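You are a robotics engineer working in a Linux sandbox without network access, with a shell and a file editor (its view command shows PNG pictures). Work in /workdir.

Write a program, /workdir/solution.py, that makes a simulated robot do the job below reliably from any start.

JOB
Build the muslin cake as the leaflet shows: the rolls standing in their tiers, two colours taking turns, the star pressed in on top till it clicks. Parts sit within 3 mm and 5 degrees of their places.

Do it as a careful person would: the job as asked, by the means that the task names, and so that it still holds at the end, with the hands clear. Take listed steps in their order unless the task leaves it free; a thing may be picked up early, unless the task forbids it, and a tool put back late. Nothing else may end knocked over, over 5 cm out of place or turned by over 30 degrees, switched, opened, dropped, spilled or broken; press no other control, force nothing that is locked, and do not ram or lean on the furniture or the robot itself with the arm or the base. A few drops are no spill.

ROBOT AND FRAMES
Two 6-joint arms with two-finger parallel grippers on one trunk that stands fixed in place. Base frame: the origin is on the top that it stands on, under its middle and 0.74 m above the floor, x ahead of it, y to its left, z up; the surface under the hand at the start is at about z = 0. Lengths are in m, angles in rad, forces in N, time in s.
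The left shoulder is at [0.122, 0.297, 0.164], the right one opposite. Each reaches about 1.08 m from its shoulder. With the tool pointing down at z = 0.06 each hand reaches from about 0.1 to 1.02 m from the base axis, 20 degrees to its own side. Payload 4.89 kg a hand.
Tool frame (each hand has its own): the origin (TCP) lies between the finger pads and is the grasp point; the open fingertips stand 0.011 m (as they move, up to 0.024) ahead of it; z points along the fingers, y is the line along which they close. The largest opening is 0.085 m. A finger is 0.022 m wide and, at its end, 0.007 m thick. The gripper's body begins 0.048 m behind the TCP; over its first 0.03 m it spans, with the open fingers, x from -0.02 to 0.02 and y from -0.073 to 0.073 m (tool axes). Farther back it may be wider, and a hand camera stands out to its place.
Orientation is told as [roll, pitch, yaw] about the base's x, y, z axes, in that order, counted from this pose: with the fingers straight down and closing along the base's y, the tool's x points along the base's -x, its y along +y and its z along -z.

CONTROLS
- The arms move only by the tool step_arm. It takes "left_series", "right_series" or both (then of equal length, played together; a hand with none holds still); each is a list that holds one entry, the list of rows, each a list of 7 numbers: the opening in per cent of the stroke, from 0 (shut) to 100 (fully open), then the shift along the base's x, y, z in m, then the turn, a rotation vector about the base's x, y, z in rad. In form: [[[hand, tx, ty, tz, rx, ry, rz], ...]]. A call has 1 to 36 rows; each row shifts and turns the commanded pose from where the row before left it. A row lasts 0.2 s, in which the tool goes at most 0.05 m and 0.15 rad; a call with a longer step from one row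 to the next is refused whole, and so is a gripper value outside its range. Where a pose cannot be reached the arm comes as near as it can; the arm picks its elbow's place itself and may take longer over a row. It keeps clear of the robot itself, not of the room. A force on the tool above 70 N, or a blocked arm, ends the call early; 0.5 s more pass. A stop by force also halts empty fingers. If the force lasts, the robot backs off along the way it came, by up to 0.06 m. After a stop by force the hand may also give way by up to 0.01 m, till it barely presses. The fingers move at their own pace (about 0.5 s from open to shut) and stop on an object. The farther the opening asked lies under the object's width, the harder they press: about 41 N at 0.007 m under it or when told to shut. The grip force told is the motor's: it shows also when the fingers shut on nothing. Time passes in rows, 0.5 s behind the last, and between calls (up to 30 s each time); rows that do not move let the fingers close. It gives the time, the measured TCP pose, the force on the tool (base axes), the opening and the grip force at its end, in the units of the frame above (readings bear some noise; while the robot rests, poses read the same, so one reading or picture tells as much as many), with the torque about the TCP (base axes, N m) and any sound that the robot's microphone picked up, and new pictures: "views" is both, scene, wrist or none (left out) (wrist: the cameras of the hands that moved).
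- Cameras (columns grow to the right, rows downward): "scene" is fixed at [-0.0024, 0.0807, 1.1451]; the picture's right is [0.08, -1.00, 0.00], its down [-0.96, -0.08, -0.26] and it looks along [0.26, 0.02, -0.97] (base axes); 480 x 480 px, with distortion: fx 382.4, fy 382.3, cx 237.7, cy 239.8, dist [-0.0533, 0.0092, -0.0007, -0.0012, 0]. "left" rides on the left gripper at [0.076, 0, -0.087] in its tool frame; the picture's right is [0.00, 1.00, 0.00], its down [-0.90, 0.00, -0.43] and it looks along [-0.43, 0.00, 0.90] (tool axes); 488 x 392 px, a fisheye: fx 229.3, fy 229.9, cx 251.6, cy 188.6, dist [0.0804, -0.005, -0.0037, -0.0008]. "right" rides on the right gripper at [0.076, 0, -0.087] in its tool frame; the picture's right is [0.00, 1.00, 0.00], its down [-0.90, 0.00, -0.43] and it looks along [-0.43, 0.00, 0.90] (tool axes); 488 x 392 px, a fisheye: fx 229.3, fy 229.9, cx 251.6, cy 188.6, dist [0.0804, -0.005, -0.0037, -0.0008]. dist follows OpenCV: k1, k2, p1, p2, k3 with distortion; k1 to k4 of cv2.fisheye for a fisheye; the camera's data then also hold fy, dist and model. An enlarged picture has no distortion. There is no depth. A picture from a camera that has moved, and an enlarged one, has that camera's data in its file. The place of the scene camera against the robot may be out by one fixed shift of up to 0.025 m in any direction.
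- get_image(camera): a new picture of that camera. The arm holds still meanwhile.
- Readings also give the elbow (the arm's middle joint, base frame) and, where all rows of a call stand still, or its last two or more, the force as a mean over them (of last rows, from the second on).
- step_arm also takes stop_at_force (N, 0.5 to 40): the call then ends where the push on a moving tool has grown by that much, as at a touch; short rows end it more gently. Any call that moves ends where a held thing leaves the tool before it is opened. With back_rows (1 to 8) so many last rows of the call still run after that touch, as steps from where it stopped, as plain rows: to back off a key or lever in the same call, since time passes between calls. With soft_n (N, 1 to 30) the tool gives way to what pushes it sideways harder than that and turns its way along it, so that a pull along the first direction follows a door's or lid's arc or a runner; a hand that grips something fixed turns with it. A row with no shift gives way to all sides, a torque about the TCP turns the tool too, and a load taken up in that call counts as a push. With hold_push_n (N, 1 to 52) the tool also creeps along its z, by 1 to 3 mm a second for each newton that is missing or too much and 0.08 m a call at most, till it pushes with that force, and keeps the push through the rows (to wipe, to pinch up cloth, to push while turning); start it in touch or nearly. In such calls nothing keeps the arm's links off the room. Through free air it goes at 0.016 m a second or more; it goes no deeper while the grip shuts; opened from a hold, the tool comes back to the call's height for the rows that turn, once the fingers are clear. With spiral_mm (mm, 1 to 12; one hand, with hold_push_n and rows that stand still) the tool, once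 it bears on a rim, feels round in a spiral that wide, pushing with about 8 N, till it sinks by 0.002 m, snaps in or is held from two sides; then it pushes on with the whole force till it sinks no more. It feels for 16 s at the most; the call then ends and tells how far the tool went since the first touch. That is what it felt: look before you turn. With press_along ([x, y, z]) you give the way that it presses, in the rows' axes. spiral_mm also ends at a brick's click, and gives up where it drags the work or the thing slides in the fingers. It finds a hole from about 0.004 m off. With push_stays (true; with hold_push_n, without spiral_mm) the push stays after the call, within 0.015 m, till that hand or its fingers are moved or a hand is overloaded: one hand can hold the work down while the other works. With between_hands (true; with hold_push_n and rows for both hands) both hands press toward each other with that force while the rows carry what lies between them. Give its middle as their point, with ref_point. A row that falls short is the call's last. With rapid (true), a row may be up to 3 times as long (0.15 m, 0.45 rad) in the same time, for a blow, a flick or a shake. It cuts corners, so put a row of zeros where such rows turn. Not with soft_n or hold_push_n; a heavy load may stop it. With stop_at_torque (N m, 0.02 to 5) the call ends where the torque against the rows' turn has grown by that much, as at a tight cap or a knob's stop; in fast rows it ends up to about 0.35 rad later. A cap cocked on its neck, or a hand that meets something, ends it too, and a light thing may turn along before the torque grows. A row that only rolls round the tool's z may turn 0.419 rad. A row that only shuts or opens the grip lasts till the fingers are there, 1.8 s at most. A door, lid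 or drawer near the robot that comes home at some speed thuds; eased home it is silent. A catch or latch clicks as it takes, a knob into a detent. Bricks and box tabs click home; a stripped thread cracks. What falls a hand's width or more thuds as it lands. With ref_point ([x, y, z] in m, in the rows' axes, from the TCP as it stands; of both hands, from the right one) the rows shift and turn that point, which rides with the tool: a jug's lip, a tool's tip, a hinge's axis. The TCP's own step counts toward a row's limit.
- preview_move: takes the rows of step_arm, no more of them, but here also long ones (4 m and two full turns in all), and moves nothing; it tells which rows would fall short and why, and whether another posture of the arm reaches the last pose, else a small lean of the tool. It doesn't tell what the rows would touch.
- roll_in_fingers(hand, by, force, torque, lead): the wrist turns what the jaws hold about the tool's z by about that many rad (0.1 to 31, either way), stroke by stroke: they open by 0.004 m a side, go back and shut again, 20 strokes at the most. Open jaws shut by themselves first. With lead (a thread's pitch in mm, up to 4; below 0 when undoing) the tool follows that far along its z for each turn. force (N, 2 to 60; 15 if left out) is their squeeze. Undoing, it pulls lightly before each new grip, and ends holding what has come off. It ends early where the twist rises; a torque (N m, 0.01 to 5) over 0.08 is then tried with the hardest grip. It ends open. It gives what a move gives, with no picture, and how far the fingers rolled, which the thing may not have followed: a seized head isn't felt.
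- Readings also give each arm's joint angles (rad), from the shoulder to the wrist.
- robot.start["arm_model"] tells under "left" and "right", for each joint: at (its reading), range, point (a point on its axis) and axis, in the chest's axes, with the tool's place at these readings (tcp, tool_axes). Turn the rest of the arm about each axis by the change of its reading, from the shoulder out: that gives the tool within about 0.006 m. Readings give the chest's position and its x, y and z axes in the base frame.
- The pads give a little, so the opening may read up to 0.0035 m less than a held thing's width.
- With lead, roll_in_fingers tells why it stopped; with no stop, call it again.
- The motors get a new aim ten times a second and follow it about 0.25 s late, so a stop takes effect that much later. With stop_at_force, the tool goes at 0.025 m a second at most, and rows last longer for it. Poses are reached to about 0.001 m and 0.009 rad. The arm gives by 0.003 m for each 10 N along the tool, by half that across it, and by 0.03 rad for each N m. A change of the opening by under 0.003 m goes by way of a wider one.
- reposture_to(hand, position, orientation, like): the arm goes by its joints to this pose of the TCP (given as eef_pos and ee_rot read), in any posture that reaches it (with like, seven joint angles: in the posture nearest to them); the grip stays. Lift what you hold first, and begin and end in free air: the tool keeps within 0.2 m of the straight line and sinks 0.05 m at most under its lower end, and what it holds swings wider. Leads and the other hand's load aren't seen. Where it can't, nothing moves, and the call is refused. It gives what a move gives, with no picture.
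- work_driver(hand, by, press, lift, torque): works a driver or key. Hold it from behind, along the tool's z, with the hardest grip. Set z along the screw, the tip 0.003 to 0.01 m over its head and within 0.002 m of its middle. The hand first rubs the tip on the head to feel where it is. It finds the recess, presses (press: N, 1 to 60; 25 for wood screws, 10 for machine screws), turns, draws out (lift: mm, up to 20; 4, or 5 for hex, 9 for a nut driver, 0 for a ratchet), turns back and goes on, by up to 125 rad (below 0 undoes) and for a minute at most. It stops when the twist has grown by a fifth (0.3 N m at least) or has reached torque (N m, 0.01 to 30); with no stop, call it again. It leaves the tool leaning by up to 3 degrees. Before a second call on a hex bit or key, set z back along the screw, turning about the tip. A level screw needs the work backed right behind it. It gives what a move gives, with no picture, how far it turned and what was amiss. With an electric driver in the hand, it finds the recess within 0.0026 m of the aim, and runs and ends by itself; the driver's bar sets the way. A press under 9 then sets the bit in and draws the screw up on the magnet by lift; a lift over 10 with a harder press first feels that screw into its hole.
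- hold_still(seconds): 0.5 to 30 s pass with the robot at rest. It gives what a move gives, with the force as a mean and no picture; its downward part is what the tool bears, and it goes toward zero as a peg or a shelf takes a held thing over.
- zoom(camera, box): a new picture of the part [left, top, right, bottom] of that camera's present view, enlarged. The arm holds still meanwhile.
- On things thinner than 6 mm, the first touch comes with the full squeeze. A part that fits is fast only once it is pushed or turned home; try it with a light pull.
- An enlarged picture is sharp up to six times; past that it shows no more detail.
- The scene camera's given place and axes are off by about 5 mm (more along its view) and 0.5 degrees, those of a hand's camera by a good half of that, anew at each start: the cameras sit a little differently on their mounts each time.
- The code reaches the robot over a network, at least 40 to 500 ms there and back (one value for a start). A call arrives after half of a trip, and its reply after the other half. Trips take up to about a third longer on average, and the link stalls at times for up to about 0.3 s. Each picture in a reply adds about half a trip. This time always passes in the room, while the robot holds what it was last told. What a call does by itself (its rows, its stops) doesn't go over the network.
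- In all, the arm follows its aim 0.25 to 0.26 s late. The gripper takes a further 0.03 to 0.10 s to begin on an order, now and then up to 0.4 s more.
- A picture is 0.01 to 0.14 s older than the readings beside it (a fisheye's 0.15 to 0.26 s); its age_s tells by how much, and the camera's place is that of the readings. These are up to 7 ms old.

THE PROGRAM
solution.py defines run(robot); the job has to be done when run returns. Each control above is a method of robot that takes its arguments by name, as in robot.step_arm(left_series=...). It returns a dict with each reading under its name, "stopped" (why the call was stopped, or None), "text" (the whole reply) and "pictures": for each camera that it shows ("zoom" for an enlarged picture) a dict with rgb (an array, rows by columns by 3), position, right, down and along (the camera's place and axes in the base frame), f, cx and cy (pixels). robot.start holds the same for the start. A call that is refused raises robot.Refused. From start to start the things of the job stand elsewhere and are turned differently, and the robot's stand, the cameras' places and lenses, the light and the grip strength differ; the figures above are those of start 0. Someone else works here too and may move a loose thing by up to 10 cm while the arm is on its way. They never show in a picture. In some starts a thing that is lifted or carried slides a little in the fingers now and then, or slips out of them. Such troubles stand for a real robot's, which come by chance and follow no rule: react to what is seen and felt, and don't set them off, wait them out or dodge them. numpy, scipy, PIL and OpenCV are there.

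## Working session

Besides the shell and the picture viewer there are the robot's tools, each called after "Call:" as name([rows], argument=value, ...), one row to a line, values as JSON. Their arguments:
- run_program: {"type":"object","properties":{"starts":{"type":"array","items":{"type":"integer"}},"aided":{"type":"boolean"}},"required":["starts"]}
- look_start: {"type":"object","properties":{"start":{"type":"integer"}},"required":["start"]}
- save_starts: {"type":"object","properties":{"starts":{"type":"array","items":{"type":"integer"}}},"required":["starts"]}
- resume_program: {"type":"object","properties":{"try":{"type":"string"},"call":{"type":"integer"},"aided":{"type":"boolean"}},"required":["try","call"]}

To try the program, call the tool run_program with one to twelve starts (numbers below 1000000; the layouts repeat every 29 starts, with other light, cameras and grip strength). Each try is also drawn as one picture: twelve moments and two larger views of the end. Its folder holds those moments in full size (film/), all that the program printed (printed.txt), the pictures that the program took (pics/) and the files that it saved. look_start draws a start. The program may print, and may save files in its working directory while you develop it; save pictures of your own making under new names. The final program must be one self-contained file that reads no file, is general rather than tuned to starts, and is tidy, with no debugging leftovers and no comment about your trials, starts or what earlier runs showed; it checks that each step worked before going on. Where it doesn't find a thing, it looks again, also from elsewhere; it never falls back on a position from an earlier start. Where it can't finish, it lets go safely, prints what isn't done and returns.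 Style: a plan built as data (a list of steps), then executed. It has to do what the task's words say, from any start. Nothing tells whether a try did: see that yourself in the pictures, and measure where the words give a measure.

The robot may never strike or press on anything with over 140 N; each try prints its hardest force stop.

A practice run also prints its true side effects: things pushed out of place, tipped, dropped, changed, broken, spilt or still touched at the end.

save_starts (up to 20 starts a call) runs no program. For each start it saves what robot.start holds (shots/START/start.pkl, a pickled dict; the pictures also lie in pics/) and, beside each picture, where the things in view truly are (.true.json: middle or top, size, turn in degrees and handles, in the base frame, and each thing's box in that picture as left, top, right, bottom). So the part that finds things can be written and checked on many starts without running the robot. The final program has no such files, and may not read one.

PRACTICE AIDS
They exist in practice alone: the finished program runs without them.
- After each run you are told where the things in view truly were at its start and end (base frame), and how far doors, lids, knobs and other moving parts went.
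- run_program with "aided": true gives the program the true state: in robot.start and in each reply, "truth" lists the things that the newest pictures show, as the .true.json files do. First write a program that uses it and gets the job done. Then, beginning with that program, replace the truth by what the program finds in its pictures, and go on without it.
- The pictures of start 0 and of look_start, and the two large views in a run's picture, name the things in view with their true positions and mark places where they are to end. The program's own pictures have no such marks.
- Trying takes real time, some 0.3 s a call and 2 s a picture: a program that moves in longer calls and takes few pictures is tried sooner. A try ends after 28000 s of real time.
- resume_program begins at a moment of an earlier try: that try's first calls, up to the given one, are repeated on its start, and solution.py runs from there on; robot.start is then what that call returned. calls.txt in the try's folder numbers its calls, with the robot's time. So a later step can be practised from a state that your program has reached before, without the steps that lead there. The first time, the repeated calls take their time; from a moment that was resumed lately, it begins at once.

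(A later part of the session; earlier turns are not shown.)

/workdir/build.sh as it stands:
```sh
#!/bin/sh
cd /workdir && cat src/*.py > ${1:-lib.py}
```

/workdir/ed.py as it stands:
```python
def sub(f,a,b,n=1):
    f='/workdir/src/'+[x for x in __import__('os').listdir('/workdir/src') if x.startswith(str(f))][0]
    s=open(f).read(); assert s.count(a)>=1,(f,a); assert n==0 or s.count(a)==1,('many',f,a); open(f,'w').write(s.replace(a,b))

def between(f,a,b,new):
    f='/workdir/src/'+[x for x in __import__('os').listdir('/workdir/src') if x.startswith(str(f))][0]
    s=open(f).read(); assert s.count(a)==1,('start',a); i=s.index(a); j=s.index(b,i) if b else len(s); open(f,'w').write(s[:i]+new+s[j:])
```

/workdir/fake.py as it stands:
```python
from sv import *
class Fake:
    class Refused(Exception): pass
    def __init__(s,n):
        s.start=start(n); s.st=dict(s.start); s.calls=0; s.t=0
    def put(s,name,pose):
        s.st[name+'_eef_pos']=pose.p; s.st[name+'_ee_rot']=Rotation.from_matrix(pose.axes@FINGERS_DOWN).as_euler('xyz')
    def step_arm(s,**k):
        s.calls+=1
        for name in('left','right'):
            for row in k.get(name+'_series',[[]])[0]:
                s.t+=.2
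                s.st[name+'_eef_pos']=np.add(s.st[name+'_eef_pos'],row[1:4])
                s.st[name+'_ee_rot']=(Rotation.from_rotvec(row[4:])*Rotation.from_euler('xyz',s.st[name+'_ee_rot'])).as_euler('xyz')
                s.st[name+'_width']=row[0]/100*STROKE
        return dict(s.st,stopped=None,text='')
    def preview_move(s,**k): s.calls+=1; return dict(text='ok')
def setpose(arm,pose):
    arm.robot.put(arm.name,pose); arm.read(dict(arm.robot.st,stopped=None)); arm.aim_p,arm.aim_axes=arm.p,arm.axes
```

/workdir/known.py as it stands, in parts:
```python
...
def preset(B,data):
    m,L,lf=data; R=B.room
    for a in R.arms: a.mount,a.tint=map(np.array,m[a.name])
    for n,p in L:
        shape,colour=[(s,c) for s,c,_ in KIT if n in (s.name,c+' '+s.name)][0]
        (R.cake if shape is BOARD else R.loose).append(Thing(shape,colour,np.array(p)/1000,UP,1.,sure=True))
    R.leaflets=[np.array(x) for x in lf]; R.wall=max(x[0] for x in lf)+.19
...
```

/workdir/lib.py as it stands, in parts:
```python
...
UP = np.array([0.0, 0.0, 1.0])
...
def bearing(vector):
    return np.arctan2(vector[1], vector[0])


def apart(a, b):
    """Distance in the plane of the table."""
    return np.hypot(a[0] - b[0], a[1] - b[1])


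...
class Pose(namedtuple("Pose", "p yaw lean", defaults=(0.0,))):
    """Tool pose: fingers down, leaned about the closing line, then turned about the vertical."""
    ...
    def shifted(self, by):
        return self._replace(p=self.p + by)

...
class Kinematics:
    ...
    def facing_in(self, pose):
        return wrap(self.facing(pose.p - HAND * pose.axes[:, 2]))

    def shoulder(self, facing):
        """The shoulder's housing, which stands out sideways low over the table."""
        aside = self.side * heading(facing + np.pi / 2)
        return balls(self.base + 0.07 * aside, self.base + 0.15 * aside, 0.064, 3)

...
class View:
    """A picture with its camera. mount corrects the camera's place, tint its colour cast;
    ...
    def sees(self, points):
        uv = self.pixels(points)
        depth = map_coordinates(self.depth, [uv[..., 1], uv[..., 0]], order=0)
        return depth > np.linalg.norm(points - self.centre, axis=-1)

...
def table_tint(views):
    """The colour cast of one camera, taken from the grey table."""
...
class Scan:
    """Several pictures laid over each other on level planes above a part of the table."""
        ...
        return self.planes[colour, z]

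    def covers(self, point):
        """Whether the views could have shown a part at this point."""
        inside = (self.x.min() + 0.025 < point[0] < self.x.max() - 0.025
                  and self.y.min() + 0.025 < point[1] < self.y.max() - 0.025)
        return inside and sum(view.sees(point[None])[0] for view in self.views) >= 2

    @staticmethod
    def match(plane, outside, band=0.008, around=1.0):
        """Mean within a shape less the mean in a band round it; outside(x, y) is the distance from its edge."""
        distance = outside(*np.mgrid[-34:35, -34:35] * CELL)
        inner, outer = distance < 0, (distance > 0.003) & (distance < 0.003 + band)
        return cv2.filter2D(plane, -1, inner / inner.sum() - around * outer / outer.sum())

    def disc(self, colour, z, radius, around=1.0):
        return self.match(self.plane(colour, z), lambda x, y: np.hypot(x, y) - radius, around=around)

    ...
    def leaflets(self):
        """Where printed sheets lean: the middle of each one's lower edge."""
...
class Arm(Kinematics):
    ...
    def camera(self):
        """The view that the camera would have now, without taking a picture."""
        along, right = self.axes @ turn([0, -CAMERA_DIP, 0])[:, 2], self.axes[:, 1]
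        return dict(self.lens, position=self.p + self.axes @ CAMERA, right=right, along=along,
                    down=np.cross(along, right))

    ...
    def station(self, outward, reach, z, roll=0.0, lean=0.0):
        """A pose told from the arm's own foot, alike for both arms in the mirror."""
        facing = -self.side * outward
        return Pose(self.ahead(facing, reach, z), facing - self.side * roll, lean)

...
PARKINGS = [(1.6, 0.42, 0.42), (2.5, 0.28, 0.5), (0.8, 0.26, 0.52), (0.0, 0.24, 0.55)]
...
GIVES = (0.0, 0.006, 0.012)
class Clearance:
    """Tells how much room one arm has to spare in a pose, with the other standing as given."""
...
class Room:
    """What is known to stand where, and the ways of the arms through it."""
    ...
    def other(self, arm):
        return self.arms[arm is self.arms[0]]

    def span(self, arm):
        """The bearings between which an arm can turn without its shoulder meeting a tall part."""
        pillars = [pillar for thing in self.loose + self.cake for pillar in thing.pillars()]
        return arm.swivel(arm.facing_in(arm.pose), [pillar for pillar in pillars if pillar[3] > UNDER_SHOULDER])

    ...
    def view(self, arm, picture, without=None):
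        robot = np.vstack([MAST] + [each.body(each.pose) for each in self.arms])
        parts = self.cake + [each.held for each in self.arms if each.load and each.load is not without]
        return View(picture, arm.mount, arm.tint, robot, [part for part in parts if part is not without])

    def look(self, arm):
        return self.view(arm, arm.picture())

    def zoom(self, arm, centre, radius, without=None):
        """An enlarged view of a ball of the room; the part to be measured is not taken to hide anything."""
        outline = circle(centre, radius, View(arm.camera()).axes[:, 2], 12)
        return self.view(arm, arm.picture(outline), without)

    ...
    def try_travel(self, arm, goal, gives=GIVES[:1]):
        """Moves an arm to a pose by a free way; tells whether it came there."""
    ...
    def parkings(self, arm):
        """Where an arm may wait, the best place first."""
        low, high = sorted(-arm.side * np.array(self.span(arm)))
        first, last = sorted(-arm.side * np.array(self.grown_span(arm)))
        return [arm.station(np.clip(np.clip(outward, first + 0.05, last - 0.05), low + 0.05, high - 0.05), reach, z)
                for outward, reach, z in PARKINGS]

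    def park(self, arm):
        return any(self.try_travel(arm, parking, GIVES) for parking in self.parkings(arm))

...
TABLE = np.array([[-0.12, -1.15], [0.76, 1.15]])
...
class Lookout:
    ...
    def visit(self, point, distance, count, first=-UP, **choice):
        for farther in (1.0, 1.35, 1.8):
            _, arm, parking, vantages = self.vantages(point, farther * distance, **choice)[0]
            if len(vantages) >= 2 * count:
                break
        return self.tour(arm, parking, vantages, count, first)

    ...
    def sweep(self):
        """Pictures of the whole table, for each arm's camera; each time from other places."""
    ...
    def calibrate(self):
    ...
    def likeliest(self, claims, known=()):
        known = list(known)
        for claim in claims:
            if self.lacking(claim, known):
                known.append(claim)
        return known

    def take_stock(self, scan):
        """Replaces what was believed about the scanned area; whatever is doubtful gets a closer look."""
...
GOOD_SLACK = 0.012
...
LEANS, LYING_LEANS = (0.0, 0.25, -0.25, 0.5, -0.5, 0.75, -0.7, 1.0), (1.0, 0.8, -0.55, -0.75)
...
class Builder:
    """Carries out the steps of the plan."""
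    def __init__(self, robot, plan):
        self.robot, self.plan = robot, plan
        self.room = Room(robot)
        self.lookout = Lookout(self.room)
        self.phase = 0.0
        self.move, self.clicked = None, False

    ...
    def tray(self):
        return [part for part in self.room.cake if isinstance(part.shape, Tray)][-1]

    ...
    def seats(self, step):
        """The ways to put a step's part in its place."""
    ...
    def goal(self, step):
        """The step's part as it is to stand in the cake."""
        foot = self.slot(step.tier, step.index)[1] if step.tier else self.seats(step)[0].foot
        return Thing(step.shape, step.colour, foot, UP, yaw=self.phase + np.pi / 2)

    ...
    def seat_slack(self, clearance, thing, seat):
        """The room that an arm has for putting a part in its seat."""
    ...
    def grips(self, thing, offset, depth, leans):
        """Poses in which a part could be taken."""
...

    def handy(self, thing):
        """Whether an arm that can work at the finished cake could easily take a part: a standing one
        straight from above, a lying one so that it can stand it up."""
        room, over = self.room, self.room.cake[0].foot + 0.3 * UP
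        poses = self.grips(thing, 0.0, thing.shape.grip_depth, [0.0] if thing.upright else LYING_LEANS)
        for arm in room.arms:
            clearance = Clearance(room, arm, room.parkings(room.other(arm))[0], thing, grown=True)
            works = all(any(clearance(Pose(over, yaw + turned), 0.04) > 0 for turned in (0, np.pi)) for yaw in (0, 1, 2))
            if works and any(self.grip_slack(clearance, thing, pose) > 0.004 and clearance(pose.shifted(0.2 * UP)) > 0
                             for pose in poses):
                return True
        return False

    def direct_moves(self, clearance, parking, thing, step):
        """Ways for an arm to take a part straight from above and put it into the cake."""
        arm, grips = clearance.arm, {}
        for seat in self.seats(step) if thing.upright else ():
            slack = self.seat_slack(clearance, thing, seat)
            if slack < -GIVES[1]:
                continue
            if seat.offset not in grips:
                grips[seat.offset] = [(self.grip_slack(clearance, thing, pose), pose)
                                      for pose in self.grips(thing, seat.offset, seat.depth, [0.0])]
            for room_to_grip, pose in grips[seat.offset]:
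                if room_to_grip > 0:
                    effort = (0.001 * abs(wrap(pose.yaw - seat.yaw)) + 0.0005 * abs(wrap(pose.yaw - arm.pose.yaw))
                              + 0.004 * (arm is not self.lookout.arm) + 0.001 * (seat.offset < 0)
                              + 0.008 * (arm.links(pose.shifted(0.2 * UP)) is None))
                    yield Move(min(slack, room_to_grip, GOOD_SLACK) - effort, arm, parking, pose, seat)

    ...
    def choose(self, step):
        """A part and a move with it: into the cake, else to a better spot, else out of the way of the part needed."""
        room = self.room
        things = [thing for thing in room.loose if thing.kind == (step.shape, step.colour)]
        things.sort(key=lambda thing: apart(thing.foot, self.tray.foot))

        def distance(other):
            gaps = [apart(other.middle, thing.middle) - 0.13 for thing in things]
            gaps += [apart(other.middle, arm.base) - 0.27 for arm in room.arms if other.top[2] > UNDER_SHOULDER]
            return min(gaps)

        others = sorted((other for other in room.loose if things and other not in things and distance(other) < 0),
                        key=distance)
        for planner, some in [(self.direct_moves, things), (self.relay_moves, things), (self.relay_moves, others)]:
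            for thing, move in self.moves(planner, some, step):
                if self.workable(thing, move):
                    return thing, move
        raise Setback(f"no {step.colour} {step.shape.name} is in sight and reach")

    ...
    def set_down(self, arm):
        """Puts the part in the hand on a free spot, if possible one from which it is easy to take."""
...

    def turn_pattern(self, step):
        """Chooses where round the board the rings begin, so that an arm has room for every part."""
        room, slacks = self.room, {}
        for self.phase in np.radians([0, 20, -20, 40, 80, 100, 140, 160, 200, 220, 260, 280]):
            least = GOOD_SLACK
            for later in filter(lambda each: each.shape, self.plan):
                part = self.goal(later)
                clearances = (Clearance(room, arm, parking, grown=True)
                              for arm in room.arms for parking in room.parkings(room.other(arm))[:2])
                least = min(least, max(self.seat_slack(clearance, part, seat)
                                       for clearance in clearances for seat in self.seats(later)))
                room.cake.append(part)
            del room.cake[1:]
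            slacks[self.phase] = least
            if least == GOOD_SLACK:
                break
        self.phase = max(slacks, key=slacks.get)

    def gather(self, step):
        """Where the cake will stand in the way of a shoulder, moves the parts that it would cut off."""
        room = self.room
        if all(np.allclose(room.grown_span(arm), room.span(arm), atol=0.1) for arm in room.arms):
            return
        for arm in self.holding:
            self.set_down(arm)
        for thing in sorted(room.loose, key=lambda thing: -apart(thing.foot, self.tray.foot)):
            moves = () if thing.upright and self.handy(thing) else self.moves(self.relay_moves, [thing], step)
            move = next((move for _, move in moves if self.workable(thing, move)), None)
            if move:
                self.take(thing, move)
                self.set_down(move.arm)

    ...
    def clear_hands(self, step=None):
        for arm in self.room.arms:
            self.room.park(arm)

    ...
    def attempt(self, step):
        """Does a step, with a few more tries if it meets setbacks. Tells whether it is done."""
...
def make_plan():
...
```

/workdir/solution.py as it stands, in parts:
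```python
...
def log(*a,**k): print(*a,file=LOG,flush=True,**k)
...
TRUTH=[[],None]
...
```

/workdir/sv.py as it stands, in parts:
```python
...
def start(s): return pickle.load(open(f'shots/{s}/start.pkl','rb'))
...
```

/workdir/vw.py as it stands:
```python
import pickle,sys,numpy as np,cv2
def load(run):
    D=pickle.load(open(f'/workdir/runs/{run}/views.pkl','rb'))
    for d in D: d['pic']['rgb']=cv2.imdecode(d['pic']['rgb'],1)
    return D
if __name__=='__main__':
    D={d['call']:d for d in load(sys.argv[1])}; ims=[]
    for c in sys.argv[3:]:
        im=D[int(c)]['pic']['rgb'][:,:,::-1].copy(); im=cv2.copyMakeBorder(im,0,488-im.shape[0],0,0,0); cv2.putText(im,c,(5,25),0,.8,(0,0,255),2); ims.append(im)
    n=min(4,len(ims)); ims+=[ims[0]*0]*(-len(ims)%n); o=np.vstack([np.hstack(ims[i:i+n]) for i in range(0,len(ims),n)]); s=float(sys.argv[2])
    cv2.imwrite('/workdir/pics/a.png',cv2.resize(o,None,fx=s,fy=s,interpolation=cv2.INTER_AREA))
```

```bash
cd /workdir && python3 - <<'E'
from ed import sub, between
between(80,"    def turn_pattern(self, step):","    def gather(self, step):",'''    def shortfall(self, phase):
        """By how much the arms lack room, over all steps together, if the rings begin at this bearing."""
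        room, lack, self.phase = self.room, 0.0, phase
        for step in filter(lambda each: each.shape, self.plan):
            lack += max(GOOD_SLACK - max(self.room_for(arm, step, 2) for arm in room.arms), 0.0)
            room.cake.append(self.goal(step))
        del room.cake[1:]
        return lack

    def turn_pattern(self, step):
        """Chooses where round the board the rings begin, so that an arm has room for every part."""
        self.clear_hands()
        lacks = {}
        for phase in np.radians([0, 20, -20, 40, 80, 100, 140, 160, 200, 220, 260, 280]):
            lacks[phase] = self.shortfall(phase - 0.06) + self.shortfall(phase + 0.06)
            if not lacks[phase]:
                break
        self.phase = min(lacks, key=lacks.get)

''')
sub(80,'''    @staticmethod
    def grip_slack(''','''    def room_for(self, arm, step, parkings=len(PARKINGS)):
        """The most room that an arm can have for putting a step's part in its place."""
        room, part = self.room, self.goal(step)
        clearances = [Clearance(room, arm, parking, grown=True) for parking in room.parkings(room.other(arm))[:parkings]]
        return max(self.seat_slack(clearance, part, seat) for clearance in clearances for seat in self.seats(step))

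    @staticmethod
    def grip_slack(''')
between(80,"    def handy(self, thing):","    def direct_moves(",'''    def handy(self, thing):
        """Whether one of the working arms could easily take a part: a standing one straight from above,
        a lying one so that it can stand it up."""
        room = self.room
        poses = self.grips(thing, 0.0, thing.shape.grip_depth, [0.0] if thing.upright else LYING_LEANS)
        for arm in self.workers:
            clearance = Clearance(room, arm, room.parkings(room.other(arm))[0], thing, grown=True)
            if any(self.grip_slack(clearance, thing, pose) > 0.004 and clearance(pose.shifted(0.2 * UP)) > 0
                   for pose in poses):
                return True
        return False

    def tops_cake(self, arm):
        """Whether an arm can work from all sides over the finished cake."""
        room, over = self.room, self.room.cake[0].foot + 0.3 * UP
        clearance = Clearance(room, arm, room.parkings(room.other(arm))[0], grown=True)
        return all(any(clearance(Pose(over, yaw + turned), 0.04) > 0 for turned in (0, np.pi)) for yaw in (0, 1, 2))

''')
sub(80,'''        things.sort(key=lambda thing: apart(thing.foot, self.tray.foot))
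''','''        things.sort(key=lambda thing: apart(thing.foot, self.tray.foot))
        self.workers = [arm for arm in room.arms if self.room_for(arm, step) > -GIVES[1]]
''')
sub(80,'''        for arm in self.holding:
            self.set_down(arm)
        for thing in sorted(room.loose''','''        self.workers = list(filter(self.tops_cake, room.arms))
        for arm in self.holding:
            self.set_down(arm)
        for thing in sorted(room.loose''')
sub(80,'''        self.phase = 0.0
        self.move,''','''        self.phase, self.workers = 0.0, self.room.arms
        self.move,''')
E
./build.sh; cat > t_foot.py <<'E'
from fake import *
import itertools
def cells(arm):
    r,a=np.meshgrid(np.arange(.1,.235,.02),np.arange(0,2*np.pi,.1)); p=np.stack([arm.base[0]+r*np.cos(a),arm.base[1]+r*np.sin(a),0*r+.058],-1).reshape(-1,3)
    p=p[p[:,0]>-.0]; sh=arm.shoulder(arm.facing_in(arm.pose))
    return p[np.hypot(*(p[:,None,:2]-sh[None,:,:2]).transpose(2,0,1)).min(1)>.035]
C=[(reach,z,0.,lean) for reach in (.25,.32,.4,.5) for z in (.2,.27,.35) for lean in (0.,.4,.7,1.)]+[(reach,z,roll,0.) for reach in (.25,.32,.4) for z in (.2,.27,.35) for roll in (-2.8,-2.1,-1.4,1.5,2.6)]
if __name__=='__main__':
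    S={c:[] for c in C}; ok={c:0 for c in C}
    for s in range(20):
        R=Room(Fake(s)); P=np.vstack([cells(a) for a in R.arms]); out=[-a.side*a.facing_in(a.pose) for a in R.arms]
        for a,o in zip(R.arms,out): setpose(a,a.station(o,.3,.35))
        for c in C:
            seen=np.zeros(len(P),int)
            for a,o in zip(R.arms,out):
                pose=a.station(o,*c); home=a.pose
                if Clearance(R,a)(pose)>0:
                    ok[c]+=1; setpose(a,pose); v=R.view(a,a.camera()); seen+=v.sees(P)&(np.linalg.norm(P-v.centre,axis=1)<.9); setpose(a,home)
            S[c].append(seen)
    S={c:np.concatenate(v) for c,v in S.items()}; n=0
    for k in range(6):
        val=lambda m: (m>0).mean()+.3*(m>1).mean()+.1*(m>2).mean()
        c=max(C,key=lambda c:val(n+S[c])); n=n+S[c]; print(c,ok[c],'seen1 %.3f seen2 %.3f seen3 %.3f'%((n>0).mean(),(n>1).mean(),(n>2).mean()))
    import pickle; pickle.dump((S,ok),open('/tmp/foot.pkl','wb'))
E
time python3 t_foot.py
```

```text
(0.32, 0.35, -2.8, 0.0) 40 seen1 0.939 seen2 0.190 seen3 0.000
(0.32, 0.35, 0.0, 0.7) 40 seen1 0.957 seen2 0.911 seen3 0.323
(0.32, 0.35, -2.1, 0.0) 40 seen1 0.965 seen2 0.943 seen3 0.849
(0.4, 0.27, -2.8, 0.0) 40 seen1 0.972 seen2 0.953 seen3 0.919
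(0.4, 0.35, -2.1, 0.0) 40 seen1 0.976 seen2 0.957 seen3 0.937
(0.4, 0.2, -2.1, 0.0) 40 seen1 0.979 seen2 0.967 seen3 0.943
real	1m11.271s
user	1m2.135s
sys	0m8.815s
```

```bash
cd /workdir && python3 - <<'E'
from ed import sub, between
sub(70,'''FOOT_SURVEY = [(0.42, -0.7), (0.3, -0.6), (0.24, -0.2)]
''','''# Reach, height, roll and lean of the poses from which it looks at both arms' feet without turning its shoulder.
FOOT_SURVEY = [(0.32, 0.35, -2.1, 0.0), (0.4, 0.27, -2.8, 0.0), (0.32, 0.35, 0.0, 0.0), (0.32, 0.35, 0.0, 0.7)]
''')
between(70,"    def check_feet(self):","    def sweep(self):",'''    def overlay(self, views, low, high):
        """A scan of each arm's views, with all that is known by now about its camera."""
        return Scan([View(view.picture, arm.mount, arm.tint, view.robot, view.parts)
                     for arm in views for view in views[arm]], low, high)

    def check_feet(self):
        """Looks round the arms' feet before they first turn: a shoulder would hit a tall part there."""
        room = self.room
        outward = {arm: -arm.side * arm.facing_in(arm.pose) for arm in room.arms}
        self.first_views = {arm: [] for arm in room.arms}
        for station, arm in itertools.product(FOOT_SURVEY, room.arms):
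            room.try_travel(arm, arm.station(outward[arm], *station))
            self.first_views[arm].append(room.look(arm))
        for arm in room.arms:
            arm.tint = table_tint(self.first_views[arm])
        for arm in room.arms:
            claims = self.claims(self.overlay(self.first_views, arm.base - 0.3, arm.base + 0.3))
            room.loose += self.likeliest([claim for claim in claims
                                          if claim.score > 0.25 and apart(claim.middle, arm.base) < 0.25])

''')
between(70,"        room, views = self.room, self.sweep()\n","    def calibrate(self):",'''        room, views = self.room, self.sweep()
        if not room.leaflets or not all(arm.mount.any() for arm in room.arms):
            scan = self.overlay(views, *TABLE)
            room.leaflets = scan.leaflets()
            room.wall = max([edge + 0.19 for edge, _, _ in room.leaflets] or [room.wall])
            room.loose = self.likeliest(self.claims(scan))
            self.calibrate()
        self.take_stock(self.overlay(views, *TABLE))

''')
E
cat known.py mkx.sh; cat x2.py | head -40; grep -n "== press the star" -A3 runs/017_start3/log.txt | cut -c1-150; grep -B12 "== press the star" runs/017_start3/log.txt | cut -c1-150
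```

```text
# known.py RUN -> python source that presets what the survey of that run found
import sys,re,numpy as np,vw
def src(run):
    D=vw.load(run); m={d['arm']:(d['mount'].tolist(),np.array(d['tint'],float).tolist()) for d in D}
    t=open(f'/workdir/runs/{run}/log.txt').read()
    for n,g in zip(('left','right'),[g for g,e in re.findall(r'fit_mount.*-> \((\[.*?\]), ([0-9.inf]+)',t) if float(e)<.8]): m[n]=((np.array(eval(g))/1e3).tolist(),m[n][1])
    t=t[t.index('== find'):]; t=t[t.index('\nloose'):]; t=t[:t.index('\n==')] if '\n==' in t else t
    L=[(n,eval(p)) for n,p in re.findall(r'<([a-z ]+) (\[.*?\]) ax',t)]
    lf=[[float(x) for x in g.split(',')] for g in re.findall(r'array\(\[(.*?)\]\)',t)]
    return repr((m,L,lf))
PRE='''
def preset(B,data):
    m,L,lf=data; R=B.room
    for a in R.arms: a.mount,a.tint=map(np.array,m[a.name])
    for n,p in L:
        shape,colour=[(s,c) for s,c,_ in KIT if n in (s.name,c+' '+s.name)][0]
        (R.cake if shape is BOARD else R.loose).append(Thing(shape,colour,np.array(p)/1000,UP,1.,sure=True))
    R.leaflets=[np.array(x) for x in lf]; R.wall=max(x[0] for x in lf)+.19
def near(R,x,y): return min(R.loose,key=lambda t:apart(t.foot,(x,y)))
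'''
#!/bin/sh
# mkx.sh x.py start:run ... -> solution.py = lib + experiment + dev wrapper
cd /workdir && ./build.sh && x=$1 && shift && python3 - "$x" "$@" <<'P'
import sys,known
d='{'+','.join(a.split(':')[0]+':'+known.src(a.split(':')[1]) for a in sys.argv[2:])+'}'
open('solution.py','w').write(open('lib.py').read()+known.PRE+'DATA='+d+'\n'+open(sys.argv[1]).read()+open('dev.py').read())
P
def run(robot):
    B=Builder(robot); x=robot.start['left_joint angles'][0]
    n={182:2,407:12,600:4}[min((182,407,600),key=lambda k:abs(k/1000-x))]
    preset(B,DATA[n]); R=B.room; plan=make_plan()
    if n==2: R.loose.append(Thing(STAR,'gold',np.array([.195,.397,0]),UP))
    for a in R.arms: R.park(a)
    steps=plan[2:] if n!=4 else [s for s in plan if s.shape in (WIDE,NARROW,STAR)]
    for s in steps:
        if s.shape is STAR:
            star=[t for t in R.loose if t.shape is STAR][0]; f=B.lookout.standing(star); star.foot,star.yaw=f.foot,f.yaw
        if not B.attempt(s): return
    seat=R.cake[-1]
    for a in B.lookout.visit(seat.foot+.04*UP,.2,2,heading(0),leans=(-.6,)): R.zoom(a,seat.foot+.03*UP,.06)
810:== press the star in clock 928.0 959.1 cpu 104 wall 881
811-!! SETBACK ('no gold star is in sight and reach',)
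812-    mv 626 r 1 P([326.2, 48.3, 280.7],-1.25,0.00) err [0.3, 0.1, -0.8] [0, 2, 0] F [0.3, 1.2, -0.3] w 37.3   
813-    mv 627 r 14 P([326.3, 48.2, 340.7],-1.25,0.00) err [-1.0, -0.3, 0.0] [0, 2, 0] F [-1.0, -0.2, -0.1] w 37.3 stop_at_force   
  fit_roll <pink sock [338.4, 10.2, 251.1] ax[0.2, 0.3] s0.72> -> <pink sock [338.6, 9.8, 251.1] ax[0.2, 0.3] s0.80> 0.0s T[19.7, -60.1, 84.1] cam[63.
  fit_shifted_roll <pink sock [338.4, 10.2, 251.1] ax[0.2, 0.3] s0.72> -> <pink sock [338.6, 9.8, 251.1] ax[0.2, 0.3] s0.80> 0.1s T[19.7, -60.1, 84.1]
    mv 617 r 5 P([326.7, 48.1, 276.6],-1.26,-0.00) err [0.0, 0.6, 0.9] [-4, 4, -3] F [0.3, 0.4, -0.6] w 27.0   
    mv 618 r 1 P([327.4, 45.7, 276.6],-1.26,-0.00) err [0.3, 0.3, 0.7] [-2, 4, -3] F [-0.1, -0.7, -0.5] w 27.0 stop_at_force   
    mv 619 r 11 P([327.4, 45.7, 249.6],-1.26,-0.00) err [0.7, 0.4, 0.5] [-4, 4, -3] F [0.5, 0.0, 0.1] w 27.0 stop_at_force soft_n   
    mv 620 r 1 P([326.5, 48.7, 248.3],-1.26,-0.00) err [-0.3, -0.2, -0.6] [6, -5, 6] F [-0.3, 0.0, -0.1] w 27.0 stop_at_force   
    mv 621 r 5 P([326.5, 48.7, 239.2],-1.26,-0.00) err [-0.3, -0.3, -0.2] [5, -4, 5] F [0.0, -0.7, 0.4] w 27.0 stop_at_force soft_n   
    mv 622 r 1 P([326.2, 48.4, 239.0],-1.25,0.00) err [-0.5, 0.1, -0.8] [0, 2, 0] F [-0.2, 0.5, 0.0] w 32.5   
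    mv 623 r 5 P([326.2, 48.4, 254.7],-1.25,0.00) err [-0.4, 0.1, -0.2] [0, 2, 0] F [0.5, 0.3, 0.2] w 32.5 stop_at_force   
    mv 624 r 3 P([326.2, 48.3, 280.7],-1.25,0.00) err [0.3, -0.0, -0.7] [0, 2, 0] F [0.2, 0.0, 0.0] w 32.5   
    pic 625 right zoom
  fit_roll <pink sock [327.1, 46.8, 168.0] ax[0.0, 0.0] s0.00> -> <pink sock [325.8, 48.3, 168.0] ax[0.0, 0.0] s0.92> 0.0s T[6.8, -22.7, 1.0] cam[23.7
== press the star in clock 928.0 959.1 cpu 104 wall 881
```

```bash
cd /workdir && cat > x1.py <<'E'
def run(robot):
    plan=make_plan(); B=Builder(robot,plan); R=B.room
    three=abs(robot.start['left_eef_pos'][0]-.33)<.01 and abs(robot.start['left_eef_pos'][1]-.34)<.01
    B.attempt(plan[0]); log('spans',[(a.facing_in(a.pose),R.span(a)) for a in R.arms])
    if not three: return
    R.loose=[]; preset(B,DATA[3]); a=R.arms[0]
    for o in (1.6,1.8,-1.0,1.6): R.try_travel(a,a.station(o,.3 if o!=1.6 else .42,.33 if o!=1.6 else .42))
    R.park(R.arms[1]); p=np.array([.135,.27,.005])
    for arm in B.lookout.visit(p,.3,2): R.look(arm)
    for arm in B.lookout.visit(p,.24,4):
        R.zoom(arm,p,.075); log('truth',TRUTH[0])
E
./mkx.sh x1.py 3:017_start3; python3 -c "import solution"
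```

```text
(no output)
```

Call:
run_program(starts=[3,2,1,16], aided=true)

```text
start 3: the program ran to its end; ended at 108 s after 56 calls; force stops 0; side effects: none; picture: runs/018_start3/film.png
truly, at the start (base frame, m): cake board middle [0.32, 0.07, 0.059], turned -90.0 degrees; rolled muslin middle [0.279, 0.523, 0.038], turned -73.0 degrees; rolled muslin middle [0.285, 0.294, 0.038], turned -43.0 degrees; rolled muslin middle [0.161, 0.163, 0.038], turned -178.0 degrees; rolled muslin middle [0.309, 0.43, 0.038], turned 55.0 degrees; rolled muslin middle [0.482, 0.198, 0.038], turned -34.0 degrees; rolled muslin middle [0.204, 0.367, 0.038], turned -174.0 degrees; wide cake tier middle [0.414, 0.313, 0.04], turned 178.0 degrees; rolled face cloth middle [0.349, 0.218, 0.029], turned 94.0 degrees; rolled face cloth middle [0.31, -0.14, 0.029], turned -18.0 degrees; rolled face cloth middle [0.386, -0.245, 0.029], turned -154.0 degrees; rolled face cloth middle [0.515, 0.08, 0.029], turned -116.0 degrees; rolled face cloth middle [0.481, -0.069, 0.029], turned 51.0 degrees; rolled face cloth middle [0.22, -0.078, 0.029], turned 56.0 degrees; narrow cake tier middle [0.191, -0.25, 0.025], turned -116.0 degrees; rolled sock middle [0.405, -0.317, 0.022], turned 35.0 degrees
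truly, at the end (base frame, m): cake board middle [0.32, 0.07, 0.059], turned -90.0 degrees; rolled muslin middle [0.279, 0.523, 0.038], turned -73.0 degrees; rolled muslin middle [0.285, 0.294, 0.038], turned -43.0 degrees; rolled muslin middle [0.161, 0.163, 0.038], turned -178.0 degrees; rolled muslin middle [0.309, 0.43, 0.038], turned 55.0 degrees; rolled muslin middle [0.482, 0.198, 0.038], turned -34.0 degrees; rolled muslin middle [0.204, 0.367, 0.038], turned -174.0 degrees; wide cake tier middle [0.414, 0.313, 0.04], turned 178.0 degrees; rolled face cloth middle [0.349, 0.218, 0.029], turned 94.0 degrees; rolled face cloth middle [0.31, -0.14, 0.029], turned -18.0 degrees; rolled face cloth middle [0.386, -0.245, 0.029], turned -154.0 degrees; rolled face cloth middle [0.515, 0.08, 0.029], turned -116.0 degrees; rolled face cloth middle [0.481, -0.069, 0.029], turned 51.0 degrees; rolled face cloth middle [0.22, -0.078, 0.029], turned 56.0 degrees; narrow cake tier middle [0.191, -0.25, 0.025], turned -116.0 degrees; rolled sock middle [0.405, -0.317, 0.022], turned 35.0 degrees

start 2: the program ran to its end; ended at 45 s after 24 calls; force stops 0; side effects: none; picture: runs/018_start2/film.png
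truly, at the start (base frame, m): cake board middle [0.32, -0.03, 0.059], turned -90.0 degrees; rolled muslin middle [0.293, 0.356, 0.038], turned -51.0 degrees; rolled muslin middle [0.076, 0.154, 0.038], turned -71.0 degrees; rolled muslin middle [0.34, 0.26, 0.038], turned -80.0 degrees; rolled muslin middle [0.221, 0.118, 0.038], turned -35.0 degrees; rolled muslin middle [0.256, 0.247, 0.038], turned -116.0 degrees; rolled muslin middle [0.479, -0.029, 0.038], turned 157.0 degrees; wide cake tier middle [0.443, 0.202, 0.04], turned -88.0 degrees; rolled face cloth middle [0.169, -0.048, 0.029], turned 15.0 degrees; rolled face cloth middle [0.25, -0.268, 0.029], turned 155.0 degrees; rolled face cloth middle [0.115, -0.183, 0.029], turned -43.0 degrees; rolled face cloth middle [0.31, -0.189, 0.029], turned -23.0 degrees; rolled face cloth middle [0.431, -0.242, 0.029], turned -57.0 degrees; rolled face cloth middle [0.379, -0.161, 0.029], turned -86.0 degrees; narrow cake tier middle [0.531, -0.354, 0.025], turned 4.0 degrees; rolled sock middle [0.313, -0.349, 0.022], turned 12.0 degrees
truly, at the end (base frame, m): cake board middle [0.32, -0.03, 0.059], turned -90.0 degrees; rolled muslin middle [0.293, 0.356, 0.038], turned -51.0 degrees; rolled muslin middle [0.076, 0.154, 0.038], turned -71.0 degrees; rolled muslin middle [0.34, 0.26, 0.038], turned -80.0 degrees; rolled muslin middle [0.221, 0.118, 0.038], turned -35.0 degrees; rolled muslin middle [0.256, 0.247, 0.038], turned -116.0 degrees; rolled muslin middle [0.479, -0.029, 0.038], turned 157.0 degrees; wide cake tier middle [0.443, 0.202, 0.04], turned -88.0 degrees; rolled face cloth middle [0.169, -0.048, 0.029], turned 15.0 degrees; rolled face cloth middle [0.25, -0.268, 0.029], turned 155.0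 degrees; rolled face cloth middle [0.115, -0.183, 0.029], turned -43.0 degrees; rolled face cloth middle [0.31, -0.189, 0.029], turned -23.0 degrees; rolled face cloth middle [0.431, -0.242, 0.029], turned -57.0 degrees; rolled face cloth middle [0.379, -0.161, 0.029], turned -86.0 degrees; narrow cake tier middle [0.531, -0.354, 0.025], turned 4.0 degrees; rolled sock middle [0.313, -0.349, 0.022], turned 12.0 degrees

start 1: the program ran to its end; ended at 36 s after 24 calls; force stops 0; side effects: none; picture: runs/018_start1/film.png
truly, at the start (base frame, m): cake board middle [0.407, 0.482, 0.059], turned 177.0 degrees; rolled muslin middle [0.323, 0.671, 0.038], turned -68.0 degrees; rolled muslin middle [0.249, 0.636, 0.038], turned 76.0 degrees; rolled muslin middle [0.058, 0.599, 0.038], turned -120.0 degrees; rolled muslin middle [0.348, 0.777, 0.038], turned -74.0 degrees; rolled muslin middle [0.355, 0.916, 0.038], turned -20.0 degrees; rolled muslin middle [0.079, 0.814, 0.038], turned -106.0 degrees; wide cake tier middle [0.45, 0.723, 0.04], turned -91.0 degrees; rolled face cloth middle [0.344, 0.06, 0.029], turned 83.0 degrees; rolled face cloth middle [0.252, 0.152, 0.029], turned -59.0 degrees; rolled face cloth middle [0.157, 0.289, 0.029], turned 135.0 degrees; rolled face cloth middle [0.257, 0.515, 0.029], turned -15.0 degrees; rolled face cloth middle [0.148, 0.172, 0.029], turned 10.0 degrees; rolled face cloth middle [0.519, 0.142, 0.029], turned -142.0 degrees; narrow cake tier middle [0.432, 0.282, 0.025], turned -94.0 degrees; rolled sock middle [0.267, 0.007, 0.022], turned 162.0 degrees
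truly, at the end (base frame, m): cake board middle [0.407, 0.482, 0.059], turned 177.0 degrees; rolled muslin middle [0.323, 0.671, 0.038], turned -68.0 degrees; rolled muslin middle [0.249, 0.636, 0.038], turned 76.0 degrees; rolled muslin middle [0.058, 0.599, 0.038], turned -120.0 degrees; rolled muslin middle [0.348, 0.777, 0.038], turned -74.0 degrees; rolled muslin middle [0.355, 0.916, 0.038], turned -20.0 degrees; rolled muslin middle [0.079, 0.814, 0.038], turned -106.0 degrees; wide cake tier middle [0.45, 0.723, 0.04], turned -91.0 degrees; rolled face cloth middle [0.344, 0.06, 0.029], turned 83.0 degrees; rolled face cloth middle [0.252, 0.152, 0.029], turned -59.0 degrees; rolled face cloth middle [0.157, 0.289, 0.029], turned 135.0 degrees; rolled face cloth middle [0.257, 0.515, 0.029], turned -15.0 degrees; rolled face cloth middle [0.148, 0.172, 0.029], turned 10.0 degrees; rolled face cloth middle [0.519, 0.142, 0.029], turned -142.0 degrees; narrow cake tier middle [0.432, 0.282, 0.025], turned -94.0 degrees; rolled sock middle [0.267, 0.007, 0.022], turned 162.0 degrees

start 16: the program ran to its end; ended at 42 s after 24 calls; force stops 0; side effects: none; picture: runs/018_start16/film.png
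truly, at the start (base frame, m): cake board middle [0.176, -0.19, 0.059], turned -155.0 degrees; rolled muslin middle [0.267, 0.129, 0.038], turned 73.0 degrees; rolled muslin middle [0.265, 0.316, 0.038], turned -43.0 degrees; rolled muslin middle [0.091, 0.001, 0.038], turned 31.0 degrees; rolled muslin middle [0.386, 0.313, 0.038], turned 159.0 degrees; rolled muslin middle [0.292, 0.014, 0.038], turned -56.0 degrees; rolled muslin middle [0.379, 0.12, 0.038], turned 106.0 degrees; wide cake tier middle [0.566, 0.194, 0.04], turned 158.0 degrees; rolled face cloth middle [0.206, -0.397, 0.029], turned 83.0 degrees; rolled face cloth middle [0.524, -0.506, 0.029], turned 93.0 degrees; rolled face cloth middle [0.379, -0.098, 0.029], turned -23.0 degrees; rolled face cloth middle [0.393, -0.325, 0.029], turned -37.0 degrees; rolled face cloth middle [0.389, -0.569, 0.029], turned 150.0 degrees; rolled face cloth middle [0.33, -0.363, 0.029], turned 153.0 degrees; narrow cake tier middle [0.483, -0.165, 0.025], turned -74.0 degrees; rolled sock middle [0.479, -0.287, 0.022], turned 179.0 degrees
truly, at the end (base frame, m): cake board middle [0.176, -0.19, 0.059], turned -155.0 degrees; rolled muslin middle [0.267, 0.129, 0.038], turned 73.0 degrees; rolled muslin middle [0.265, 0.316, 0.038], turned -43.0 degrees; rolled muslin middle [0.091, 0.001, 0.038], turned 31.0 degrees; rolled muslin middle [0.386, 0.313, 0.038], turned 159.0 degrees; rolled muslin middle [0.292, 0.014, 0.038], turned -56.0 degrees; rolled muslin middle [0.379, 0.12, 0.038], turned 106.0 degrees; wide cake tier middle [0.566, 0.194, 0.04], turned 158.0 degrees; rolled face cloth middle [0.206, -0.397, 0.029], turned 83.0 degrees; rolled face cloth middle [0.524, -0.506, 0.029], turned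 93.0 degrees; rolled face cloth middle [0.379, -0.098, 0.029], turned -23.0 degrees; rolled face cloth middle [0.393, -0.325, 0.029], turned -37.0 degrees; rolled face cloth middle [0.389, -0.569, 0.029], turned 150.0 degrees; rolled face cloth middle [0.33, -0.363, 0.029], turned 153.0 degrees; narrow cake tier middle [0.483, -0.165, 0.025], turned -74.0 degrees; rolled sock middle [0.479, -0.287, 0.022], turned 179.0 degrees
```

```bash
cd /workdir && for s in 2 1 16; do grep -v "^    " runs/018_start$s/log.txt | cut -c1-200; done; grep -v "^    mv" runs/018_start3/log.txt | cut -c1-420; python3 vw.py 018_start3 0.75 3 6 9 12 15 18 21 24
```

```text
== look round the arms' feet clock 0.0 0.0 cpu 0 wall 0
loose
   <blue muslin [292.5, 352.4, 0.0] ax[0.0, 0.0] s0.59>
   <star [195.0, 397.4, 0.0] ax[0.0, 0.0] s0.48>
   <white muslin [40.0, 342.4, 0.0] ax[0.0, 0.0] s0.34>
   <white muslin [30.0, 532.4, 0.0] ax[0.0, 0.0] s0.29>
   <white muslin [27.5, 287.4, 0.0] ax[0.0, 0.0] s0.29>
   <green face cloth [252.5, -267.6, 0.0] ax[0.0, 0.0] s0.79>
   <pink sock [170.0, -260.1, 0.0] ax[0.0, 0.0] s0.75>
   <yellow face cloth [120.0, -185.1, 0.0] ax[0.0, 0.0] s0.63>
   <white muslin [17.5, -545.1, 0.0] ax[0.0, 0.0] s0.27>
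   <white muslin [-33.5, -377.0, 22.0] ax[-9.9, 56.4] s0.25>
leaflets [] 0
spans [(np.float64(-0.18237777193587457), [np.float64(-3.1623777719358683), np.float64(1.0876222280641261)]), (np.float64(0.17810982360058425), [-3.141592653589793, 3.141592653589793])]
end cpu 7 wall 48 maxrss MB 187
== look round the arms' feet clock 0.0 0.0 cpu 0 wall 0
loose
   <blue muslin [60.0, 602.6, 0.0] ax[0.0, 0.0] s0.79>
   <green face cloth [255.0, 520.1, 0.0] ax[0.0, 0.0] s0.69>
   <pink sock [260.0, 297.6, 0.0] ax[0.0, 0.0] s0.65>
   <yellow face cloth [157.5, 290.1, 0.0] ax[0.0, 0.0] s0.63>
   <pink sock [215.0, 407.6, 0.0] ax[0.0, 0.0] s0.63>
   <pink sock [230.0, 216.9, 13.5] ax[-19.6, 53.8] s0.57>
   <white muslin [-162.5, 460.1, 0.0] ax[0.0, 0.0] s0.26>
   <white muslin [52.5, 562.6, 0.0] ax[0.0, 0.0] s0.26>
   <white muslin [-35.0, -292.4, 0.0] ax[0.0, 0.0] s0.37>
   <white muslin [255.0, -497.4, 22.0] ax[57.3, 0.0] s0.33>
   <white muslin [217.5, -497.4, 22.0] ax[57.3, 0.0] s0.33>
   <narrow tier [245.0, -569.9, 0.0] ax[0.0, 0.0] s0.29>
   <blue muslin [-127.5, -574.9, 0.0] ax[0.0, 0.0] s0.28>
   <green face cloth [267.5, -361.0, 16.5] ax[-9.9, 56.4] s0.25>
leaflets [] 0
spans [(np.float64(1.5435172983211425), [-3.141592653589793, 3.141592653589793]), (np.float64(0.6047348003257857), [-3.141592653589793, 3.141592653589793])]
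end cpu 7 wall 43 maxrss MB 188
== look round the arms' feet clock 0.0 0.0 cpu 0 wall 0
loose
   <white muslin [264.8, 312.5, 0.0] ax[0.0, 0.0] s0.66>
   <white muslin [-40.2, 312.5, 0.0] ax[0.0, 0.0] s0.41>
   <white muslin [-7.7, 352.5, 0.0] ax[0.0, 0.0] s0.31>
   <pink sock [154.8, -597.5, 0.0] ax[0.0, 0.0] s0.75>
   <yellow face cloth [207.3, -397.5, 0.0] ax[0.0, 0.0] s0.72>
   <white muslin [4.8, -495.0, 0.0] ax[0.0, 0.0] s0.39>
   <white muslin [2.3, -542.5, 0.0] ax[0.0, 0.0] s0.26>
   <white muslin [-33.7, -539.4, 22.0] ax[-9.9, 56.4] s0.26>
leaflets [] 0
spans [(np.float64(-0.7361508607057043), [-3.141592653589793, 3.141592653589793]), (np.float64(-0.5918937475467523), [-3.141592653589793, 3.141592653589793])]
end cpu 7 wall 46 maxrss MB 188
== look round the arms' feet clock 0.0 0.0 cpu 0 wall 0
    pic 3 left wide
    pic 6 right wide
    pic 9 left wide
    pic 12 right wide
    pic 15 left wide
    pic 18 right wide
    pic 21 left wide
    pic 24 right wide
loose
   <blue muslin [282.7, 520.0, 0.0] ax[0.0, 0.0] s0.72>
   <star [150.2, 302.5, 0.0] ax[0.0, 0.0] s0.50>
   <white muslin [205.2, 375.0, 0.0] ax[0.0, 0.0] s0.40>
   <white muslin [336.4, 408.4, 22.0] ax[-43.9, 36.8] s0.36>
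   <white muslin [47.7, 622.5, 0.0] ax[0.0, 0.0] s0.35>
   <narrow tier [192.7, -247.5, 0.0] ax[0.0, 0.0] s0.95>
   <white muslin [12.7, -342.5, 0.0] ax[0.0, 0.0] s0.28>
   <white muslin [-4.8, -202.5, 0.0] ax[0.0, 0.0] s0.27>
   <blue muslin [-142.3, -557.5, 0.0] ax[0.0, 0.0] s0.27>
   <white muslin [-7.3, -257.5, 0.0] ax[0.0, 0.0] s0.26>
leaflets [] 0
spans [(np.float64(0.20735328292204258), [np.float64(-3.1626467170779513), np.float64(0.3373532829220426)]), (np.float64(0.5010686750883728), [-3.141592653589793, 3.141592653589793])]
    pic 37 left wide
    pic 40 left wide
    pic 44 left zoom
truth [{'name': 'cake board', 'centre': [0.32, 0.07, 0.059], 'size': [0.192, 0.192, 0.118], 'yaw': -90.0, 'tilt': 0, 'foot_top_z': [0.0, 0.118]}, {'name': 'rolled muslin', 'centre': [0.279, 0.523, 0.038], 'size': [0.044, 0.044, 0.075], 'yaw': -73.0, 'tilt': 0, 'foot_top_z': [0.0, 0.075]}, {'name': 'rolled muslin', 'centre': [0.285, 0.294, 0.038], 'size': [0.044, 0.044, 0.075], 'yaw': -43.0, 'tilt': 0, 'foot_top_z': [
    preview left hand would fall short: row 20, 21, 22, 23, 24, 25, 26, 27, 28, 29, 30, 31, 32, 33, 34, 35, 36 (row 20: the arm would meet the robot's body; short by 0.001 m and 0.052 rad; another posture of the arm reaches the last pose)
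    pic 49 left zoom
truth [{'name': 'cake board', 'centre': [0.32, 0.07, 0.059], 'size': [0.192, 0.192, 0.118], 'yaw': -90.0, 'tilt': 0, 'foot_top_z': [0.0, 0.118]}, {'name': 'rolled muslin', 'centre': [0.279, 0.523, 0.038], 'size': [0.044, 0.044, 0.075], 'yaw': -73.0, 'tilt': 0, 'foot_top_z': [0.0, 0.075]}, {'name': 'rolled muslin', 'centre': [0.285, 0.294, 0.038], 'size': [0.044, 0.044, 0.075], 'yaw': -43.0, 'tilt': 0, 'foot_top_z': [
    pic 52 left zoom
truth [{'name': 'cake board', 'centre': [0.32, 0.07, 0.059], 'size': [0.192, 0.192, 0.118], 'yaw': -90.0, 'tilt': 0, 'foot_top_z': [0.0, 0.118]}, {'name': 'rolled muslin', 'centre': [0.279, 0.523, 0.038], 'size': [0.044, 0.044, 0.075], 'yaw': -73.0, 'tilt': 0, 'foot_top_z': [0.0, 0.075]}, {'name': 'rolled muslin', 'centre': [0.285, 0.294, 0.038], 'size': [0.044, 0.044, 0.075], 'yaw': -43.0, 'tilt': 0, 'foot_top_z': [
    preview left hand would fall short: row 6, 7 (row 6: the arm would meet the robot's body; short by 0.006 m and 0.087 rad; another posture of the arm reaches the last pose)
    pic 56 left zoom
truth [{'name': 'cake board', 'centre': [0.32, 0.07, 0.059], 'size': [0.192, 0.192, 0.118], 'yaw': -90.0, 'tilt': 0, 'foot_top_z': [0.0, 0.118]}, {'name': 'rolled muslin', 'centre': [0.279, 0.523, 0.038], 'size': [0.044, 0.044, 0.075], 'yaw': -73.0, 'tilt': 0, 'foot_top_z': [0.0, 0.075]}, {'name': 'rolled muslin', 'centre': [0.285, 0.294, 0.038], 'size': [0.044, 0.044, 0.075], 'yaw': -43.0, 'tilt': 0, 'foot_top_z': [
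end cpu 9 wall 89 maxrss MB 188
```

View /workdir/pics/a.png

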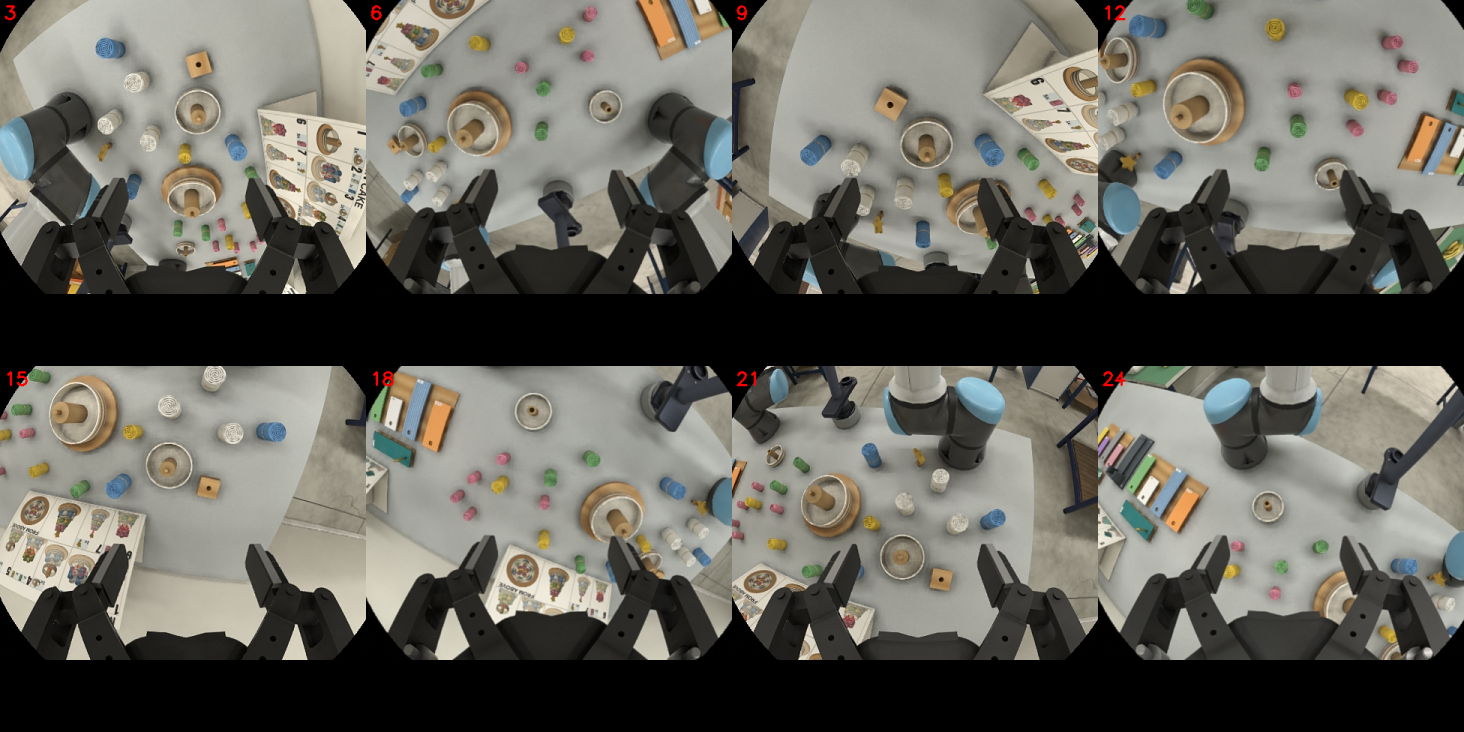

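```bash
cd /workdir && python3 vw.py 018_start3 0.75 44 49 52 56; python3 - <<'E'
import vw
for d in vw.load('018_start3')[-4:]: print([t for t in d['truth'] if 'star' in t['name'] or 'top' in t['name']])
E
```

```text
[]
[]
[]
[]
```

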